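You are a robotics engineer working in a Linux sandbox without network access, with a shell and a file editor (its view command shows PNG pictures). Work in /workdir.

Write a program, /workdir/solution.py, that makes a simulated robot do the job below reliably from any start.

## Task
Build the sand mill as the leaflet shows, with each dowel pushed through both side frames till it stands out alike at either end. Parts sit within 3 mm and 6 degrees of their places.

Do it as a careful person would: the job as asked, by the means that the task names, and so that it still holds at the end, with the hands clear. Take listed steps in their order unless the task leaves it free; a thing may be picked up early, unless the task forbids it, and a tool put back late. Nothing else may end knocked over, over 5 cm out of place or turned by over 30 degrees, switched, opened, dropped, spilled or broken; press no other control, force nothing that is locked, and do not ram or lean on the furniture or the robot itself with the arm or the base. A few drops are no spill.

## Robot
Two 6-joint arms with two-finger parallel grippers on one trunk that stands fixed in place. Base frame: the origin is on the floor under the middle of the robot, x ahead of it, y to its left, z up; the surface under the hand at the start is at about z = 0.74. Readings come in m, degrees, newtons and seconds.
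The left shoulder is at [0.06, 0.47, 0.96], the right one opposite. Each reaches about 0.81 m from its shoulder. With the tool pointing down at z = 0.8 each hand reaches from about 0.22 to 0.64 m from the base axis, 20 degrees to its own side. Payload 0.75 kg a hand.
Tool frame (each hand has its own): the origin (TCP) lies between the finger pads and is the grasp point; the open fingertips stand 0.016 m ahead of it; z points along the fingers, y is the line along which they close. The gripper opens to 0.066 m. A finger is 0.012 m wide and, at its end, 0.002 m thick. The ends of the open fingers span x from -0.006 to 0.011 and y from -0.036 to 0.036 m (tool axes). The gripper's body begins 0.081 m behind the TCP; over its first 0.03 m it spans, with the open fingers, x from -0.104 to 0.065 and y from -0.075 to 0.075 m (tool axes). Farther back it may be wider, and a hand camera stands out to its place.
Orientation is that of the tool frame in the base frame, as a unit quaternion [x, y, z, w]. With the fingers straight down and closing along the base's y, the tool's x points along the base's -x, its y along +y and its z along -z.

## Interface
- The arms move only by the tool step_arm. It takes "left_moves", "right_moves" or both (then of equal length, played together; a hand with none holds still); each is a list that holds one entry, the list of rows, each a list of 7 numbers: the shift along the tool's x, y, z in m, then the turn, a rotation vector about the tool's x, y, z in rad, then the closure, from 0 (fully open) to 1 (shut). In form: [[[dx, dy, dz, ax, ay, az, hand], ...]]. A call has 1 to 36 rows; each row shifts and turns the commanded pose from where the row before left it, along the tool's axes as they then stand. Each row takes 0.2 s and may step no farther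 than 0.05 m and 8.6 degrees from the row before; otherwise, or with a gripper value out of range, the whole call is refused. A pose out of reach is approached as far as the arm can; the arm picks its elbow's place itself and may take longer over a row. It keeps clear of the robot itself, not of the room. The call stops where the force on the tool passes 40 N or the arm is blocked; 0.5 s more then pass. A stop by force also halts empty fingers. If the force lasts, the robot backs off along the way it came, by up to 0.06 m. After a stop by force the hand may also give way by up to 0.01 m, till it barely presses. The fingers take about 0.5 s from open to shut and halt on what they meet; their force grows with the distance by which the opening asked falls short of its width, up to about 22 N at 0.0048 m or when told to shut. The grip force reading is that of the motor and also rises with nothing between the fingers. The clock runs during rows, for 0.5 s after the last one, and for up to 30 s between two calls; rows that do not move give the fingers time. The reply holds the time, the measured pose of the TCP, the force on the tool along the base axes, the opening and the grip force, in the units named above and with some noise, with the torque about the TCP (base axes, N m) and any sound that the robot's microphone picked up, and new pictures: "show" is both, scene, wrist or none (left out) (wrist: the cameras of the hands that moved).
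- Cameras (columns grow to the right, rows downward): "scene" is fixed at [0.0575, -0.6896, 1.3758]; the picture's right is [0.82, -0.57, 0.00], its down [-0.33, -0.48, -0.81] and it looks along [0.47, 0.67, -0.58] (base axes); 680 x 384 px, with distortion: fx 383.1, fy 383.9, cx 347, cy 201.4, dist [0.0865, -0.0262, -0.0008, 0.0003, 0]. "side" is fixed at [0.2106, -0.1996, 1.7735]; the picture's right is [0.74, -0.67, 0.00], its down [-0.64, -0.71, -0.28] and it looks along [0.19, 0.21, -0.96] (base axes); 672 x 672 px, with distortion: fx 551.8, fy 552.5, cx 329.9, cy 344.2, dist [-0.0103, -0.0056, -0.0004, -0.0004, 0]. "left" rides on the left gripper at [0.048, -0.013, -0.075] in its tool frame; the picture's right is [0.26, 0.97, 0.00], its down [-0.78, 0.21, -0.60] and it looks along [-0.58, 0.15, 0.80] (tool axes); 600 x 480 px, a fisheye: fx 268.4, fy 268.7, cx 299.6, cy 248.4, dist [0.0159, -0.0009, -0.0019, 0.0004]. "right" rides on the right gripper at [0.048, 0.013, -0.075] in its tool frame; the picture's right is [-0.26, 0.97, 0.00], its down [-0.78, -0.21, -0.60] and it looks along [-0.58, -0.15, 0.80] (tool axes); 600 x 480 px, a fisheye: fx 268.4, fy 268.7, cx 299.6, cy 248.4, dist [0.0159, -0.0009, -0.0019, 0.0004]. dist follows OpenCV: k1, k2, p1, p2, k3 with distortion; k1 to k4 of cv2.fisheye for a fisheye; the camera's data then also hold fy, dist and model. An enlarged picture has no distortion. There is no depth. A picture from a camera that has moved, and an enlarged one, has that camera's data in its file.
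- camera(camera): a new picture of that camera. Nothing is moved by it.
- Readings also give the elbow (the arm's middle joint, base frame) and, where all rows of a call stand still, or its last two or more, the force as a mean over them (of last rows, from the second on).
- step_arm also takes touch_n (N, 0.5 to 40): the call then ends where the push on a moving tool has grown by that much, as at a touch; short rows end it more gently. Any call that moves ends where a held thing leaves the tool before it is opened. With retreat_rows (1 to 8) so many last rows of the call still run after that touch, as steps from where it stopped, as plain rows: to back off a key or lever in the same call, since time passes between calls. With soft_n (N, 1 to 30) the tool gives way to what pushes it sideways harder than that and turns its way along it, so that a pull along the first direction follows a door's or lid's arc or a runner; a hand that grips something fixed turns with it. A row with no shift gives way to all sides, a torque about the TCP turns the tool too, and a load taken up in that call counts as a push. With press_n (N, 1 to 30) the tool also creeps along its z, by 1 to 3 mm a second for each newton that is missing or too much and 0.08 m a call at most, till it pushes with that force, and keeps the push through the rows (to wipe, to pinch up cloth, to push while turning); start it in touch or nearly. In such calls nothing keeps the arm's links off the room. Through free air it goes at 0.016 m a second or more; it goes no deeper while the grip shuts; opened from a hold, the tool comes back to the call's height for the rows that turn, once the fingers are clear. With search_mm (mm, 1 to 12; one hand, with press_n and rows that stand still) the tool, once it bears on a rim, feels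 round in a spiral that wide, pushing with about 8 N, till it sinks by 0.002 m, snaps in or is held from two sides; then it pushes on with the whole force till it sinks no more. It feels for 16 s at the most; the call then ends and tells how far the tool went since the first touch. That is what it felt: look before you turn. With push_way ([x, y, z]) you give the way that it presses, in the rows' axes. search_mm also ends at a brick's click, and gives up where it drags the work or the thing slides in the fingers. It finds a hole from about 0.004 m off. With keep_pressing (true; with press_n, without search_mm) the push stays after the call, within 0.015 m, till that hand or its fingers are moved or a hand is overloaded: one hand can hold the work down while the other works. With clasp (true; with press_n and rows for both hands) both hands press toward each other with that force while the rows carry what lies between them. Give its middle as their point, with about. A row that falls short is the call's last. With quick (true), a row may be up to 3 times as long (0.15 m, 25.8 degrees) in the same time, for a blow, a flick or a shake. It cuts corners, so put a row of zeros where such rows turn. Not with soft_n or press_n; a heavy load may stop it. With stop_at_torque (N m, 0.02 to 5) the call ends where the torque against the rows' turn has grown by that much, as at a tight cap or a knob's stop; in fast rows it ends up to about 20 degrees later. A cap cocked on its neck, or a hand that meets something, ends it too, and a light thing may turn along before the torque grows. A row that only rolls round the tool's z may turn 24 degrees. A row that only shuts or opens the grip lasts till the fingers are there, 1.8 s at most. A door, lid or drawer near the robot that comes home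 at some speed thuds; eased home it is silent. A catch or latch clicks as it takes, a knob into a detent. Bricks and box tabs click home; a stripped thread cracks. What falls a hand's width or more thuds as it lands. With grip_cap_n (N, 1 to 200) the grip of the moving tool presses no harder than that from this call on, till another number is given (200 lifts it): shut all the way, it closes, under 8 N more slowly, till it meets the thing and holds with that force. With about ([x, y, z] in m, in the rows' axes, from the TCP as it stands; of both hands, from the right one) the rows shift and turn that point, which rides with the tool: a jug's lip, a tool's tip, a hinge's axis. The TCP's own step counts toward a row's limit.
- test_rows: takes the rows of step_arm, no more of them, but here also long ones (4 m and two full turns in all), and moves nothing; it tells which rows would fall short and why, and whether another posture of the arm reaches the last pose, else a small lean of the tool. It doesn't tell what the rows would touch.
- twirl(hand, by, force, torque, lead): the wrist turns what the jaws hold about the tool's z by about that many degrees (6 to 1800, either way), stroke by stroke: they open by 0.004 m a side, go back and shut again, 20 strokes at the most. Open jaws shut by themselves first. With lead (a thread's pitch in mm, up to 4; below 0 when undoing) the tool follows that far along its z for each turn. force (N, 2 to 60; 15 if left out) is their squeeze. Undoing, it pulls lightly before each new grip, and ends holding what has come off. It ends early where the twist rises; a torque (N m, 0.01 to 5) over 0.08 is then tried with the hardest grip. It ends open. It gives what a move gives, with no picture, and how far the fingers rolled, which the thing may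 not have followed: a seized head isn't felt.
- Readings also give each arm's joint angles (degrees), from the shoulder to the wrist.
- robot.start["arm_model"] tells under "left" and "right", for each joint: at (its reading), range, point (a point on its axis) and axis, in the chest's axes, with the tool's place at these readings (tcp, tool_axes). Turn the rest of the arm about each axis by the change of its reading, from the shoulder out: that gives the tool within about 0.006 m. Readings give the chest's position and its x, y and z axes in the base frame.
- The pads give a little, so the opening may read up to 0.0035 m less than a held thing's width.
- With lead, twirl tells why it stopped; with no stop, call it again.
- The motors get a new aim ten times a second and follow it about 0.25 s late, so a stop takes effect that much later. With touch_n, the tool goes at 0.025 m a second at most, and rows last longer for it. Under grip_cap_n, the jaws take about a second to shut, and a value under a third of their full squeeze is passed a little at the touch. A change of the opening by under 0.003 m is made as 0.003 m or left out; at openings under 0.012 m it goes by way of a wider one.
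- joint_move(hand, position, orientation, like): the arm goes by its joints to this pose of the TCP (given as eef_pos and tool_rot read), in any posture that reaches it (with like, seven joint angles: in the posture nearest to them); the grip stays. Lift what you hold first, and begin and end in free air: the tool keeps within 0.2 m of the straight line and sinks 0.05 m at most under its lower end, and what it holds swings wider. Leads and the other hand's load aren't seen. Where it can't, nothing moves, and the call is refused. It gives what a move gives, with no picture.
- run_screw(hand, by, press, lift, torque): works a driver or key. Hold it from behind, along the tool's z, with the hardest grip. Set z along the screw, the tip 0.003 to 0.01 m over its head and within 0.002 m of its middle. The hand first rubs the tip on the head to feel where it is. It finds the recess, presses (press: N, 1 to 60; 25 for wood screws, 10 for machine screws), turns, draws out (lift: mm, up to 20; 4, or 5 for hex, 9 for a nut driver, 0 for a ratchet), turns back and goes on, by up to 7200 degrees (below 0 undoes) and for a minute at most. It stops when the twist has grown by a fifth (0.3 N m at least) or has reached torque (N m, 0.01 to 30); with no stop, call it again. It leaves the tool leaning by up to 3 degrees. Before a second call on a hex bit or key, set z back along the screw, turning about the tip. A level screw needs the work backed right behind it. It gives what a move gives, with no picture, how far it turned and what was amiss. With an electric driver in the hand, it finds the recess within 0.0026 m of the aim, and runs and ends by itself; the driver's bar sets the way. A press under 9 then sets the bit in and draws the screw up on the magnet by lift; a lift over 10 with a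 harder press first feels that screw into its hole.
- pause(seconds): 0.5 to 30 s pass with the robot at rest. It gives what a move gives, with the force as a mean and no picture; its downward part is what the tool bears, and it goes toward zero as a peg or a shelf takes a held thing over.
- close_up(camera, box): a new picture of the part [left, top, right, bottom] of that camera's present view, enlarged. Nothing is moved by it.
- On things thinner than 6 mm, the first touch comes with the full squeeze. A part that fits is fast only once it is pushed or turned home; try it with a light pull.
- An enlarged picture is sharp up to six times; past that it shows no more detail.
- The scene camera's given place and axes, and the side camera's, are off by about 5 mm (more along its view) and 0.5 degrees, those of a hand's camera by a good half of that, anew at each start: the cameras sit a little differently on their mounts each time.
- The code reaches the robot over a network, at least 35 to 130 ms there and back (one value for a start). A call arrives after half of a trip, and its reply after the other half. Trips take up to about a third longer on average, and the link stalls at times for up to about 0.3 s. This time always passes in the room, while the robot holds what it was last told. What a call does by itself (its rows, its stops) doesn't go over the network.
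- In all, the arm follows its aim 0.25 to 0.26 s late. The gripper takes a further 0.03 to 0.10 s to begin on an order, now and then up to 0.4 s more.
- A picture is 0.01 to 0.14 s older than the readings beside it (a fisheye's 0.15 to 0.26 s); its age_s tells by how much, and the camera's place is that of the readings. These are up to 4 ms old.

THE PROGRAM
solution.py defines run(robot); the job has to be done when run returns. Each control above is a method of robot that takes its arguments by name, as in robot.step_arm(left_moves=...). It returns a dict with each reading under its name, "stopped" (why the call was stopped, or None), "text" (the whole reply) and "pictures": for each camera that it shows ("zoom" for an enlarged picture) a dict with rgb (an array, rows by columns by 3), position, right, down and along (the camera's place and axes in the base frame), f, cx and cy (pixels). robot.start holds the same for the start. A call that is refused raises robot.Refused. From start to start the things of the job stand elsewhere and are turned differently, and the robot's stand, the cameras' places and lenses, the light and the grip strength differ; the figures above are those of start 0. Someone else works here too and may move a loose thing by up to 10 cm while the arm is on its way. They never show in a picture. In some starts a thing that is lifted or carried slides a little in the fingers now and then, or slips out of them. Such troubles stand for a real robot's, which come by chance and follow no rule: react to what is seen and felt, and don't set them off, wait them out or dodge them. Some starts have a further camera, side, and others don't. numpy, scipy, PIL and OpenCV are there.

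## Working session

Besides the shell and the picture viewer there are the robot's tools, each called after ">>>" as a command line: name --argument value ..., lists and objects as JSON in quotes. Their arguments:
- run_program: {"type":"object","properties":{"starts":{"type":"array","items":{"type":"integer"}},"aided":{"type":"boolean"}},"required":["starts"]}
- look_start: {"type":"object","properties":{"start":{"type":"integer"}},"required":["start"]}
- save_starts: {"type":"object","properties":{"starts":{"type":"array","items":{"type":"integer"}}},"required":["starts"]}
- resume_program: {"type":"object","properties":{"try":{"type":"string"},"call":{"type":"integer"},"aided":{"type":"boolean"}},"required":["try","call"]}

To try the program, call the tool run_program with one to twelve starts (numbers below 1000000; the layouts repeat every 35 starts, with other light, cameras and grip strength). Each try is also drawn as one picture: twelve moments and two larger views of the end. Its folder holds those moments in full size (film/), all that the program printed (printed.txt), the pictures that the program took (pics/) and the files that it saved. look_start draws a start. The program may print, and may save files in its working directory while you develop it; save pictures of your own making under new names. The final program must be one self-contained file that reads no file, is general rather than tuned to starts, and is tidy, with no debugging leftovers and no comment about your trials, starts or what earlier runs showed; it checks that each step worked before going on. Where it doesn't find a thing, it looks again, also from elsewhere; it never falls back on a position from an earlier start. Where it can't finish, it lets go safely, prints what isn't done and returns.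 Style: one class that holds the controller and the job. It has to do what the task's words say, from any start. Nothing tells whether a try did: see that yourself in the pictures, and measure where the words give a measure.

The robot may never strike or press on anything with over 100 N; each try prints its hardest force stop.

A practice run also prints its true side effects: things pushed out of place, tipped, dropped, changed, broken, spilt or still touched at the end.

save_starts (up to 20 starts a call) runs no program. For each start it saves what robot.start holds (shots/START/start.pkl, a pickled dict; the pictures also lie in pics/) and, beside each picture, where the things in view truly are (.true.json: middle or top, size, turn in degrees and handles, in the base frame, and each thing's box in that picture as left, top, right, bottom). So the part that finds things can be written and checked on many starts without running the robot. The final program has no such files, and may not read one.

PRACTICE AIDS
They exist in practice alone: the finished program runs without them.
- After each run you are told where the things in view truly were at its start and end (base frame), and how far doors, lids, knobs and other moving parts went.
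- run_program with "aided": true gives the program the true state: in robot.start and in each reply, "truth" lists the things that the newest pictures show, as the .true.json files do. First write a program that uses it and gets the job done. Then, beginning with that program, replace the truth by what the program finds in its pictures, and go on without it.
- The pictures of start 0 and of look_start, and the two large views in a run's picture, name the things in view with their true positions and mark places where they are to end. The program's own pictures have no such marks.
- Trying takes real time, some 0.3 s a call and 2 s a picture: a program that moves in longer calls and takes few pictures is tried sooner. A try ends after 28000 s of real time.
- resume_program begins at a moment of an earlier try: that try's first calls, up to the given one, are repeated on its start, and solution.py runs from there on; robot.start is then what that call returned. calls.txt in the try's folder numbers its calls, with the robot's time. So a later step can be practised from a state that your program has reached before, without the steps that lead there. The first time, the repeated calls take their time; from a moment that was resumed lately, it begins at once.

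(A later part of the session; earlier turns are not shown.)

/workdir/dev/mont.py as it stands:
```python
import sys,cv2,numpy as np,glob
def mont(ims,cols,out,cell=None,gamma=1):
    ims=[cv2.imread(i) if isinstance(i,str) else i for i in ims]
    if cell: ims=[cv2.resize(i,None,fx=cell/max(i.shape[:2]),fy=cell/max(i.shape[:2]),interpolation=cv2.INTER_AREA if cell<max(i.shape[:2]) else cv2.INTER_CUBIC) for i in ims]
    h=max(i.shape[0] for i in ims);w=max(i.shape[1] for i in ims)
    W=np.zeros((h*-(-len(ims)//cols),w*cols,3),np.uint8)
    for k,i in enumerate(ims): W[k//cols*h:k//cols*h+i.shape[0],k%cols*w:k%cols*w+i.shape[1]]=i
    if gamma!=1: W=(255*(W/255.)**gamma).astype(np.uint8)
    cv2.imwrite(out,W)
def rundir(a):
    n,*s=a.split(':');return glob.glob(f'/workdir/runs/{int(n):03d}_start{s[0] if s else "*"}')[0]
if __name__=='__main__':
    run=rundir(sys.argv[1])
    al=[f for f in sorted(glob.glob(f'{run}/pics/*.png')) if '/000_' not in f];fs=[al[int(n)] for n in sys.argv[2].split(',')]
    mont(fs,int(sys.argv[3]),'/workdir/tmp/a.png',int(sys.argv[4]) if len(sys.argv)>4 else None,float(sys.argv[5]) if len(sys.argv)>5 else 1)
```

>>> run_program --starts '[1060,1061,1062,1063,1064]'

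```text
start 1060: the program ran to its end; ended at 1712 s after 1196 calls; force stops 0; side effects: none; picture: runs/082_start1060/film.png
truly, at the start (base frame, m): mill base middle [0.548, -0.166, 0.749], turned 169.0 degrees; catch tray middle [0.363, 0.082, 0.753], turned 18.0 degrees; side frame middle [0.534, 0.06, 0.836], turned -91.0 degrees; side frame middle [0.48, 0.061, 0.836], turned -91.0 degrees; paddle wheel middle [0.595, -0.301, 0.768], turned -143.0 degrees; paddle wheel middle [0.338, -0.15, 0.768], turned -42.0 degrees; dowel middle [0.281, -0.339, 0.755], turned -90.0 degrees; dowel middle [0.281, -0.383, 0.755], turned -90.0 degrees; dowel middle [0.281, -0.427, 0.755], turned -90.0 degrees; dowel middle [0.28, -0.471, 0.755], turned -90.0 degrees; top deck middle [0.498, -0.405, 0.755], turned -89.0 degrees; sand hopper middle [0.297, 0.209, 0.762], turned 142.0 degrees; sand sieve middle [0.391, 0.244, 0.75], turned 114.0 degrees; frame rack middle [0.507, 0.06, 0.749], turned -91.0 degrees; wheel cradle middle [0.405, -0.37, 0.745], turned -90.0 degrees; dowel rest middle [0.281, -0.405, 0.748], turned -90.0 degrees
truly, at the end (base frame, m): mill base middle [0.327, -0.123, 0.749], turned 165.0 degrees; catch tray middle [0.327, -0.123, 0.759], turned 166.0 degrees; side frame middle [0.321, -0.147, 0.836], turned -14.0 degrees; side frame middle [0.333, -0.099, 0.836], turned -14.0 degrees; paddle wheel middle [0.35, -0.131, 0.811], turned 166.0 degrees; paddle wheel middle [0.302, -0.118, 0.851], turned 166.0 degrees; dowel middle [0.35, -0.129, 0.812], turned 166.0 degrees; dowel middle [0.302, -0.117, 0.852], turned 166.0 degrees; dowel middle [0.399, -0.142, 0.909], turned -14.0 degrees; dowel middle [0.255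, -0.106, 0.909], turned 165.0 degrees; top deck middle [0.327, -0.123, 0.901], turned -14.0 degrees; sand hopper middle [0.314, -0.12, 0.912], turned 85.0 degrees; sand sieve middle [0.313, -0.12, 0.937], turned 155.0 degrees; dowel rest middle [0.281, -0.405, 0.748], turned -90.0 degrees
Setback: the arm stopped in row 6 (right hand): the held thing left the tool; the commanded pose is now the measured one
Setback: the arm stopped in row 9 (left hand): the held thing left the tool; the commanded pose is now the measured one
The sand mill is built.

start 1061: the program ran to its end; ended at 1396 s after 968 calls; force stops 0; side effects: none; picture: runs/082_start1061/film.png
truly, at the start (base frame, m): mill base middle [0.464, 0.197, 0.749], turned -162.0 degrees; catch tray middle [0.326, 0.551, 0.753], turned -98.0 degrees; side frame middle [0.484, 0.403, 0.836], turned -88.0 degrees; side frame middle [0.43, 0.4, 0.836], turned -88.0 degrees; paddle wheel middle [0.421, 0.054, 0.768], turned 13.0 degrees; paddle wheel middle [0.358, -0.385, 0.768], turned -30.0 degrees; dowel middle [0.273, -0.116, 0.755], turned -84.0 degrees; dowel middle [0.278, -0.16, 0.755], turned -84.0 degrees; dowel middle [0.283, -0.203, 0.755], turned -84.0 degrees; dowel middle [0.288, -0.247, 0.755], turned -84.0 degrees; top deck middle [0.507, -0.172, 0.755], turned -87.0 degrees; sand hopper middle [0.264, 0.168, 0.762], turned 54.0 degrees; sand sieve middle [0.388, -0.021, 0.75], turned 0.0 degrees; frame rack middle [0.457, 0.402, 0.749], turned -88.0 degrees; dowel rest middle [0.28, -0.181, 0.748], turned -84.0 degrees; wheel cradle middle [0.405, -0.17, 0.745], turned -90.0 degrees
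truly, at the end (base frame, m): mill base middle [0.324, 0.147, 0.749], turned -150.0 degrees; catch tray middle [0.324, 0.147, 0.759], turned 30.0 degrees; side frame middle [0.336, 0.125, 0.836], turned -150.0 degrees; side frame middle [0.312, 0.169, 0.836], turned -150.0 degrees; paddle wheel middle [0.303, 0.136, 0.811], turned -150.0 degrees; paddle wheel middle [0.347, 0.16, 0.851], turned -150.0 degrees; dowel middle [0.303, 0.134, 0.812], turned -150.0 degrees; dowel middle [0.347, 0.159, 0.852], turned -150.0 degrees; dowel middle [0.26, 0.109, 0.909], turned -150.0 degrees; dowel middle [0.388, 0.183, 0.909], turned -150.0 degrees; top deck middle [0.324, 0.147, 0.901], turned -150.0 degrees; sand hopper middle [0.336, 0.153, 0.912], turned 14.0 degrees; sand sieve middle [0.336, 0.154, 0.937], turned -166.0 degrees
The sand mill is built.

start 1062: the program ran to its end; ended at 1683 s after 1118 calls; force stops 0; side effects: none; picture: runs/082_start1062/film.png
truly, at the start (base frame, m): mill base middle [0.542, 0.176, 0.749], turned 157.0 degrees; catch tray middle [0.326, 0.255, 0.753], turned -168.0 degrees; side frame middle [0.562, 0.394, 0.836], turned -104.0 degrees; side frame middle [0.509, 0.407, 0.836], turned -104.0 degrees; paddle wheel middle [0.359, -0.304, 0.768], turned -98.0 degrees; paddle wheel middle [0.543, 0.015, 0.768], turned 161.0 degrees; dowel middle [0.28, -0.065, 0.755], turned -79.0 degrees; dowel middle [0.288, -0.109, 0.755], turned -79.0 degrees; dowel middle [0.297, -0.152, 0.755], turned -79.0 degrees; dowel middle [0.305, -0.195, 0.755], turned -79.0 degrees; top deck middle [0.559, -0.189, 0.755], turned -104.0 degrees; sand hopper middle [0.242, 0.038, 0.762], turned 52.0 degrees; sand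 sieve middle [0.36, 0.464, 0.75], turned 60.0 degrees; dowel rest middle [0.292, -0.13, 0.748], turned -79.0 degrees; frame rack middle [0.535, 0.4, 0.749], turned -104.0 degrees; wheel cradle middle [0.405, -0.17, 0.745], turned -90.0 degrees
truly, at the end (base frame, m): mill base middle [0.401, 0.11, 0.749], turned -164.0 degrees; catch tray middle [0.4, 0.109, 0.759], turned -164.0 degrees; side frame middle [0.408, 0.085, 0.836], turned 16.0 degrees; side frame middle [0.394, 0.133, 0.836], turned 16.0 degrees; paddle wheel middle [0.423, 0.118, 0.811], turned 21.0 degrees; paddle wheel middle [0.375, 0.104, 0.851], turned 16.0 degrees; dowel middle [0.424, 0.116, 0.812], turned -164.0 degrees; dowel middle [0.376, 0.103, 0.852], turned -164.0 degrees; dowel middle [0.472, 0.13, 0.909], turned 16.0 degrees; dowel middle [0.329, 0.089, 0.909], turned -164.0 degrees; top deck middle [0.401, 0.109, 0.901], turned 16.0 degrees; sand hopper middle [0.387, 0.106, 0.912], turned -111.0 degrees; sand sieve middle [0.387, 0.107, 0.937], turned -141.0 degrees
Setback: the arm stopped in row 7 (left hand): the held thing left the tool; the commanded pose is now the measured one
Setback: the arm stopped in row 9 (left hand): the held thing left the tool; the commanded pose is now the measured one
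Setback: the red isn't where it was
Setback: the arm stopped in row 16 (left hand): the held thing left the tool; the commanded pose is now the measured one
The sand mill is built.

start 1063: the program ran to its end; ended at 1432 s after 991 calls; force stops 0; side effects: none; picture: runs/082_start1063/film.png
truly, at the start (base frame, m): mill base middle [0.55, 0.104, 0.749], turned -64.0 degrees; catch tray middle [0.356, 0.36, 0.753], turned -54.0 degrees; side frame middle [0.541, 0.398, 0.836], turned -90.0 degrees; side frame middle [0.487, 0.398, 0.836], turned -90.0 degrees; paddle wheel middle [0.349, -0.323, 0.768], turned 47.0 degrees; paddle wheel middle [0.476, -0.215, 0.772], turned -90.0 degrees; dowel middle [0.358, -0.048, 0.755], turned -87.0 degrees; dowel middle [0.361, -0.092, 0.755], turned -87.0 degrees; dowel middle [0.364, -0.136, 0.755], turned -87.0 degrees; dowel middle [0.366, -0.18, 0.755], turned -87.0 degrees; top deck middle [0.658, -0.142, 0.755], turned -118.0 degrees; sand hopper middle [0.304, 0.482, 0.762], turned 166.0 degrees; sand sieve middle [0.66, 0.311, 0.75], turned 2.0 degrees; dowel rest middle [0.362, -0.113, 0.748], turned -87.0 degrees; wheel cradle middle [0.476, -0.167, 0.745], turned -90.0 degrees; frame rack middle [0.514, 0.398, 0.749], turned -90.0 degrees
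truly, at the end (base frame, m): mill base middle [0.372, 0.09, 0.749], turned 0.0 degrees; catch tray middle [0.372, 0.091, 0.759], turned 180.0 degrees; side frame middle [0.372, 0.065, 0.836], turned 0.0 degrees; side frame middle [0.372, 0.115, 0.836], turned 0.0 degrees; paddle wheel middle [0.396, 0.091, 0.811], turned 179.0 degrees; paddle wheel middle [0.346, 0.091, 0.851], turned 180.0 degrees; dowel middle [0.396, 0.09, 0.812], turned 180.0 degrees; dowel middle [0.346, 0.09, 0.852], turned 180.0 degrees; dowel middle [0.446, 0.09, 0.909], turned 180.0 degrees; dowel middle [0.298, 0.091, 0.909], turned 179.0 degrees; top deck middle [0.372, 0.09, 0.901], turned 0.0 degrees; sand hopper middle [0.358, 0.091, 0.912], turned -54.0 degrees; sand sieve middle [0.358, 0.091, 0.937], turned 48.0 degrees
The sand mill is built.

start 1064: the program ran to its end; ended at 1568 s after 1104 calls; force stops 0; side effects: none; picture: runs/082_start1064/film.png
truly, at the start (base frame, m): mill base middle [0.512, 0.097, 0.749], turned -119.0 degrees; catch tray middle [0.353, 0.438, 0.753], turned 10.0 degrees; side frame middle [0.632, 0.335, 0.836], turned -104.0 degrees; side frame middle [0.579, 0.349, 0.836], turned -104.0 degrees; paddle wheel middle [0.655, 0.071, 0.768], turned 99.0 degrees; paddle wheel middle [0.439, -0.088, 0.768], turned -175.0 degrees; dowel middle [0.325, -0.165, 0.755], turned -92.0 degrees; dowel middle [0.324, -0.209, 0.755], turned -92.0 degrees; dowel middle [0.322, -0.253, 0.755], turned -92.0 degrees; dowel middle [0.321, -0.297, 0.755], turned -92.0 degrees; top deck middle [0.618, -0.237, 0.755], turned -104.0 degrees; sand hopper middle [0.324, 0.176, 0.762], turned -37.0 degrees; sand sieve middle [0.325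, 0.028, 0.75], turned -58.0 degrees; dowel rest middle [0.323, -0.23, 0.748], turned -92.0 degrees; wheel cradle middle [0.455, -0.22, 0.745], turned -90.0 degrees; frame rack middle [0.606, 0.342, 0.749], turned -104.0 degrees
truly, at the end (base frame, m): mill base middle [0.374, 0.059, 0.749], turned -165.0 degrees; catch tray middle [0.374, 0.058, 0.759], turned -165.0 degrees; side frame middle [0.381, 0.035, 0.836], turned 15.0 degrees; side frame middle [0.368, 0.083, 0.836], turned 15.0 degrees; paddle wheel middle [0.397, 0.067, 0.811], turned -169.0 degrees; paddle wheel middle [0.349, 0.054, 0.851], turned -165.0 degrees; dowel middle [0.398, 0.066, 0.812], turned -165.0 degrees; dowel middle [0.35, 0.052, 0.852], turned 15.0 degrees; dowel middle [0.447, 0.076, 0.909], turned -165.0 degrees; dowel middle [0.303, 0.041, 0.909], turned 15.0 degrees; top deck middle [0.375, 0.059, 0.901], turned 15.0 degrees; sand hopper middle [0.362, 0.056, 0.912], turned -38.0 degrees; sand sieve middle [0.362, 0.056, 0.937], turned -163.0 degrees
The sand mill is built.
```

```bash
cd /workdir && export OMP_NUM_THREADS=1 OPENBLAS_NUM_THREADS=1 && md5sum solution.py tmp/final_v4.py runs/082_start1060/solution.py && cat > tmp/ends/082.txt <<'E'
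start 1060:
truly, at the end (base frame, m): mill base middle [0.327, -0.123, 0.749], turned 165.0 degrees; catch tray middle [0.327, -0.123, 0.759], turned 166.0 degrees; side frame middle [0.321, -0.147, 0.836], turned -14.0 degrees; side frame middle [0.333, -0.099, 0.836], turned -14.0 degrees; paddle wheel middle [0.35, -0.131, 0.811], turned 166.0 degrees; paddle wheel middle [0.302, -0.118, 0.851], turned 166.0 degrees; dowel middle [0.35, -0.129, 0.812], turned 166.0 degrees; dowel middle [0.302, -0.117, 0.852], turned 166.0 degrees; dowel middle [0.399, -0.142, 0.909], turned -14.0 degrees; dowel middle [0.255, -0.106, 0.909], turned 165.0 degrees; top deck middle [0.327, -0.123, 0.901], turned -14.0 degrees; sand hopper middle [0.314, -0.12, 0.912], turned 85.0 degrees; sand sieve middle [0.313, -0.12, 0.937], turned 155.0 degrees
start 1061:
truly, at the end (base frame, m): mill base middle [0.324, 0.147, 0.749], turned -150.0 degrees; catch tray middle [0.324, 0.147, 0.759], turned 30.0 degrees; side frame middle [0.336, 0.125, 0.836], turned -150.0 degrees; side frame middle [0.312, 0.169, 0.836], turned -150.0 degrees; paddle wheel middle [0.303, 0.136, 0.811], turned -150.0 degrees; paddle wheel middle [0.347, 0.16, 0.851], turned -150.0 degrees; dowel middle [0.303, 0.134, 0.812], turned -150.0 degrees; dowel middle [0.347, 0.159, 0.852], turned -150.0 degrees; dowel middle [0.26, 0.109, 0.909], turned -150.0 degrees; dowel middle [0.388, 0.183, 0.909], turned -150.0 degrees; top deck middle [0.324, 0.147, 0.901], turned -150.0 degrees; sand hopper middle [0.336, 0.153, 0.912], turned 14.0 degrees; sand sieve middle [0.336, 0.154, 0.937], turned -166.0 degrees
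start 1062:
truly, at the end (base frame, m): mill base middle [0.401, 0.11, 0.749], turned -164.0 degrees; catch tray middle [0.4, 0.109, 0.759], turned -164.0 degrees; side frame middle [0.408, 0.085, 0.836], turned 16.0 degrees; side frame middle [0.394, 0.133, 0.836], turned 16.0 degrees; paddle wheel middle [0.423, 0.118, 0.811], turned 21.0 degrees; paddle wheel middle [0.375, 0.104, 0.851], turned 16.0 degrees; dowel middle [0.424, 0.116, 0.812], turned -164.0 degrees; dowel middle [0.376, 0.103, 0.852], turned -164.0 degrees; dowel middle [0.472, 0.13, 0.909], turned 16.0 degrees; dowel middle [0.329, 0.089, 0.909], turned -164.0 degrees; top deck middle [0.401, 0.109, 0.901], turned 16.0 degrees; sand hopper middle [0.387, 0.106, 0.912], turned -111.0 degrees; sand sieve middle [0.387, 0.107, 0.937], turned -141.0 degrees
start 1063:
truly, at the end (base frame, m): mill base middle [0.372, 0.09, 0.749], turned 0.0 degrees; catch tray middle [0.372, 0.091, 0.759], turned 180.0 degrees; side frame middle [0.372, 0.065, 0.836], turned 0.0 degrees; side frame middle [0.372, 0.115, 0.836], turned 0.0 degrees; paddle wheel middle [0.396, 0.091, 0.811], turned 179.0 degrees; paddle wheel middle [0.346, 0.091, 0.851], turned 180.0 degrees; dowel middle [0.396, 0.09, 0.812], turned 180.0 degrees; dowel middle [0.346, 0.09, 0.852], turned 180.0 degrees; dowel middle [0.446, 0.09, 0.909], turned 180.0 degrees; dowel middle [0.298, 0.091, 0.909], turned 179.0 degrees; top deck middle [0.372, 0.09, 0.901], turned 0.0 degrees; sand hopper middle [0.358, 0.091, 0.912], turned -54.0 degrees; sand sieve middle [0.358, 0.091, 0.937], turned 48.0 degrees
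start 1064:
truly, at the end (base frame, m): mill base middle [0.374, 0.059, 0.749], turned -165.0 degrees; catch tray middle [0.374, 0.058, 0.759], turned -165.0 degrees; side frame middle [0.381, 0.035, 0.836], turned 15.0 degrees; side frame middle [0.368, 0.083, 0.836], turned 15.0 degrees; paddle wheel middle [0.397, 0.067, 0.811], turned -169.0 degrees; paddle wheel middle [0.349, 0.054, 0.851], turned -165.0 degrees; dowel middle [0.398, 0.066, 0.812], turned -165.0 degrees; dowel middle [0.35, 0.052, 0.852], turned 15.0 degrees; dowel middle [0.447, 0.076, 0.909], turned -165.0 degrees; dowel middle [0.303, 0.041, 0.909], turned 15.0 degrees; top deck middle [0.375, 0.059, 0.901], turned 15.0 degrees; sand hopper middle [0.362, 0.056, 0.912], turned -38.0 degrees; sand sieve middle [0.362, 0.056, 0.937], turned -163.0 degrees
start 1046:
truly, at the end (base frame, m): mill base middle [0.431, 0.137, 0.749], turned -180.0 degrees; catch tray middle [0.431, 0.138, 0.759], turned -180.0 degrees; side frame middle [0.431, 0.112, 0.836], turned 0.0 degrees; side frame middle [0.431, 0.162, 0.836], turned 0.0 degrees; paddle wheel middle [0.455, 0.139, 0.811], turned -180.0 degrees; paddle wheel middle [0.405, 0.137, 0.851], turned -180.0 degrees; dowel middle [0.455, 0.138, 0.812], turned 180.0 degrees; dowel middle [0.405, 0.136, 0.852], turned -180.0 degrees; dowel middle [0.505, 0.138, 0.909], turned 180.0 degrees; dowel middle [0.357, 0.137, 0.909], turned 180.0 degrees; top deck middle [0.431, 0.137, 0.901], turned 0.0 degrees; sand hopper middle [0.416, 0.138, 0.912], turned -36.0 degrees; sand sieve middle [0.416, 0.138, 0.937], turned -167.0 degrees
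E
head -c 300 tmp/ends/078.txt; echo; head -8 dev/ends.py; (python3 dev/ends.py tmp/ends/082.txt < tmp/ends/082.txt) 2>&1 | tail -12; timeout 60 python3 dev/trays.py 080 082; for s in 1045 1046 1047 1048 1049; do echo $s; cut -c1-110 runs/078_start$s/printed.txt; done; grep -nE "say\(|open\(|truth|pickle" solution.py | head
```

```text
55b4489a938628e361351304aa579aec  solution.py
55b4489a938628e361351304aa579aec  tmp/final_v4.py
55b4489a938628e361351304aa579aec  runs/082_start1060/solution.py
1042: mill base middle [0.307, -0.033, 0.749], turned 0.0 degrees; catch tray middle [0.307, -0.033, 0.759], turned 180.0 degrees; side frame middle [0.307, -0.058, 0.836], turned 0.0 degrees; side frame middle [0.307, -0.008, 0.836], turned 0.0 degrees; paddle wheel middle [0.331, -0.034, 0.811], t
"""ends.py FILE: true end poses (pasted from the reply) in the base's axes, as offsets from their places"""
import sys,re,numpy as np
for line in open(sys.argv[1]):
    if not line.strip(): continue
    tag=line.split(':')[0]
    P=[(n.strip(),np.array(eval(c))*1e3,float(t)) for n,c,t in re.findall(r'([a-z ]+) middle (\[[^\]]*\]), turned (-?[\d.]+)',line)]
    o=next(p for p in P if p[0]=='mill base')[1];yaw=next(p for p in P if p[0]=='mill base')[2]
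    fr=[p[2] for p in P if p[0]=='side frame']
Traceback (most recent call last):
  File "/workdir/dev/ends.py", line 7, in <module>
    o=next(p for p in P if p[0]=='mill base')[1];yaw=next(p for p in P if p[0]=='mill base')[2]
      ~~~~^^^^^^^^^^^^^^^^^^^^^^^^^^^^^^^^^^^
StopIteration
1045
Setback: the red isn't where it was
Setback: the deck has slipped
Setback: the deck isn't where it was
Setback: the deck isn't where it was
The sand mill is built.
1046
Setback: the arm stopped in row 11 (left hand): the held thing left the tool; the commanded pose is now the me
Setback: the arm stopped in row 9 (left hand): the held thing left the tool; the commanded pose is now the mea
Giving up: the frame 1 can't be found
Not done: fitting the frame 1, frame 2, deck, dowel 1, dowel 2, dowel 3, dowel 4, yellow, red, hopper, sieve
1047
Setback: the arm stopped in row 27 (left hand): the held thing left the tool; the commanded pose is now the me
The sand mill is built.
1048
The sand mill is built.
1049
Setback: the yellow didn't stay where it was put
The sand mill is built.
```

View /workdir/tmp/a.png

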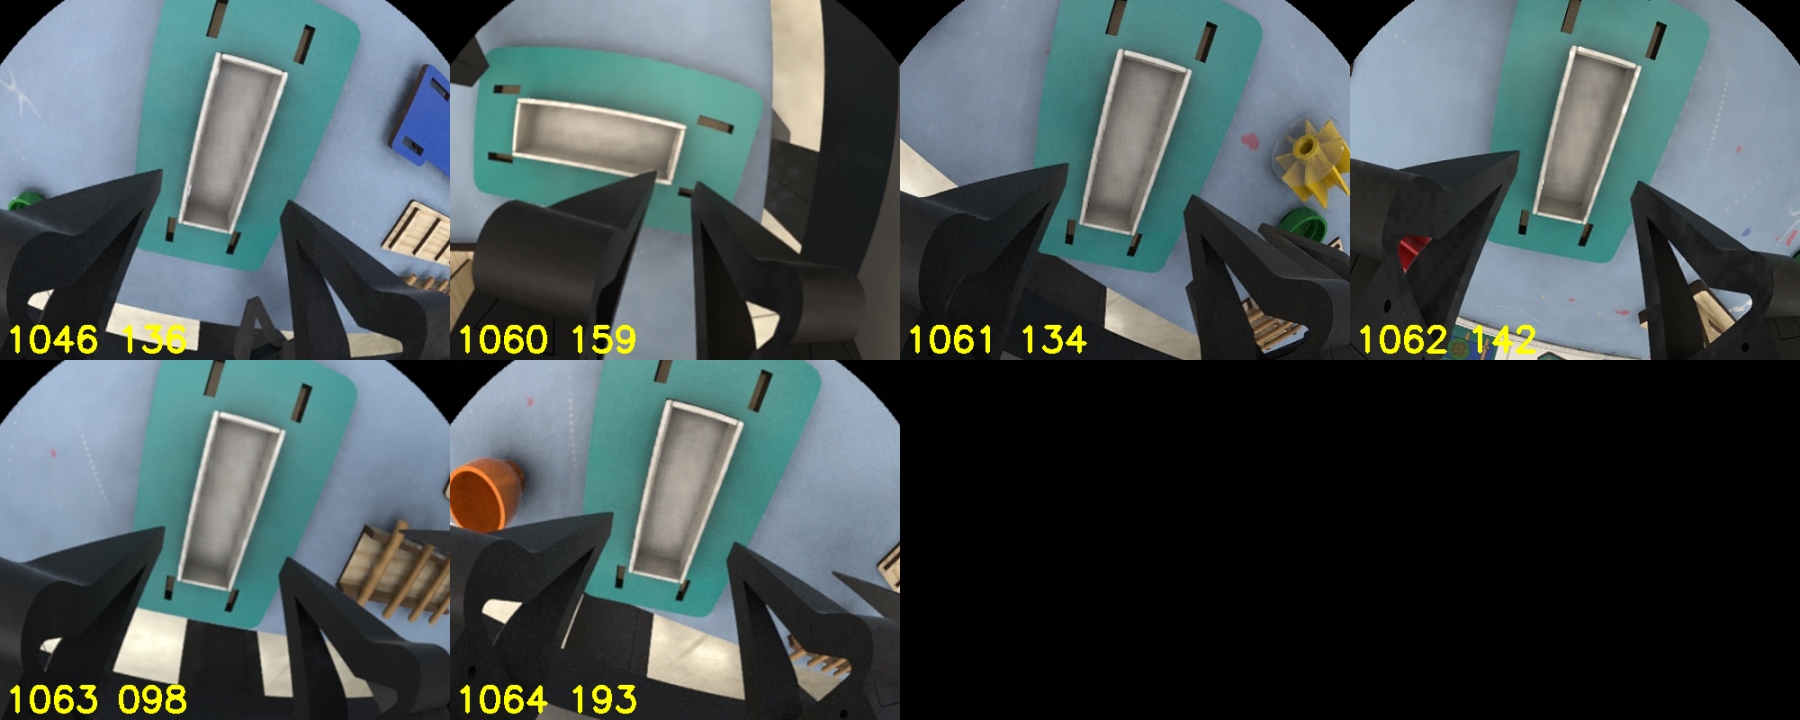

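```bash
cd /workdir && awk '/^start/{t=$2;next}{sub(/^truly[^:]*: /,"");print t" "$0}' tmp/ends/082.txt > tmp/ends/082b.txt && python3 dev/ends.py tmp/ends/082b.txt
```

```text
1060 12 same tray 0.5(+0.0) frame 0.5(+0.3) frame 0.5(-0.3) wheel 2.1(-1.8) wheel 2.0(-1.6) dowel 0.3(+0.2) dowel 0.7(-0.7) dowel 1.0(+0.3) dowel 2.4(-2.2) deck 0.0(+0.0) hoppe 0.8(-0.5) sieve 0.8(-0.7)
1061 12 same tray 0.5(+0.0) frame 0.6(+0.1) frame 0.6(-0.1) wheel 1.4(-1.0) wheel 1.1(+0.2) dowel 1.0(+0.8) dowel 1.1(+1.1) dowel 1.3(+0.9) dowel 1.3(+0.8) deck 0.0(+0.0) hoppe 1.0(+0.8) sieve 0.1(-0.1)
1062 12 same tray 1.5(-0.7) frame 1.0(-1.0) frame 1.0(-1.0) wheel 2.0(+1.6) wheel 1.8(+1.4) dowel 0.6(-0.6) dowel 0.2(+0.2) dowel 0.9(-0.3) dowel 1.3(-0.3) deck 1.0(-1.0) hoppe 0.6(+0.0) sieve 1.0(+1.0)
1063 12 same tray 1.1(+1.0) frame 0.0(+0.0) frame 0.0(+0.0) wheel 1.4(+1.0) wheel 1.4(+1.0) dowel 0.0(+0.0) dowel 0.0(+0.0) dowel 0.8(+0.0) dowel 1.3(+1.0) deck 0.0(+0.0) hoppe 1.0(+1.0) sieve 1.0(+1.0)
1064 12 same tray 1.1(-1.0) frame 0.5(+0.0) frame 0.5(-0.3) wheel 2.1(+1.8) wheel 2.0(+1.6) dowel 1.1(+0.5) dowel 1.1(-0.5) dowel 2.8(-2.5) dowel 1.5(+1.0) deck 1.0(-0.3) hoppe 1.6(+0.2) sieve 1.6(+0.2)
1046 12 same tray 1.1(+1.0) frame 0.0(+0.0) frame 0.0(+0.0) wheel 2.2(+2.0) wheel 1.0(+0.0) dowel 1.0(+1.0) dowel 1.0(-1.0) dowel 1.3(+1.0) dowel 0.8(+0.0) deck 0.0(+0.0) hoppe 1.4(+1.0) sieve 1.4(+1.0)
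```

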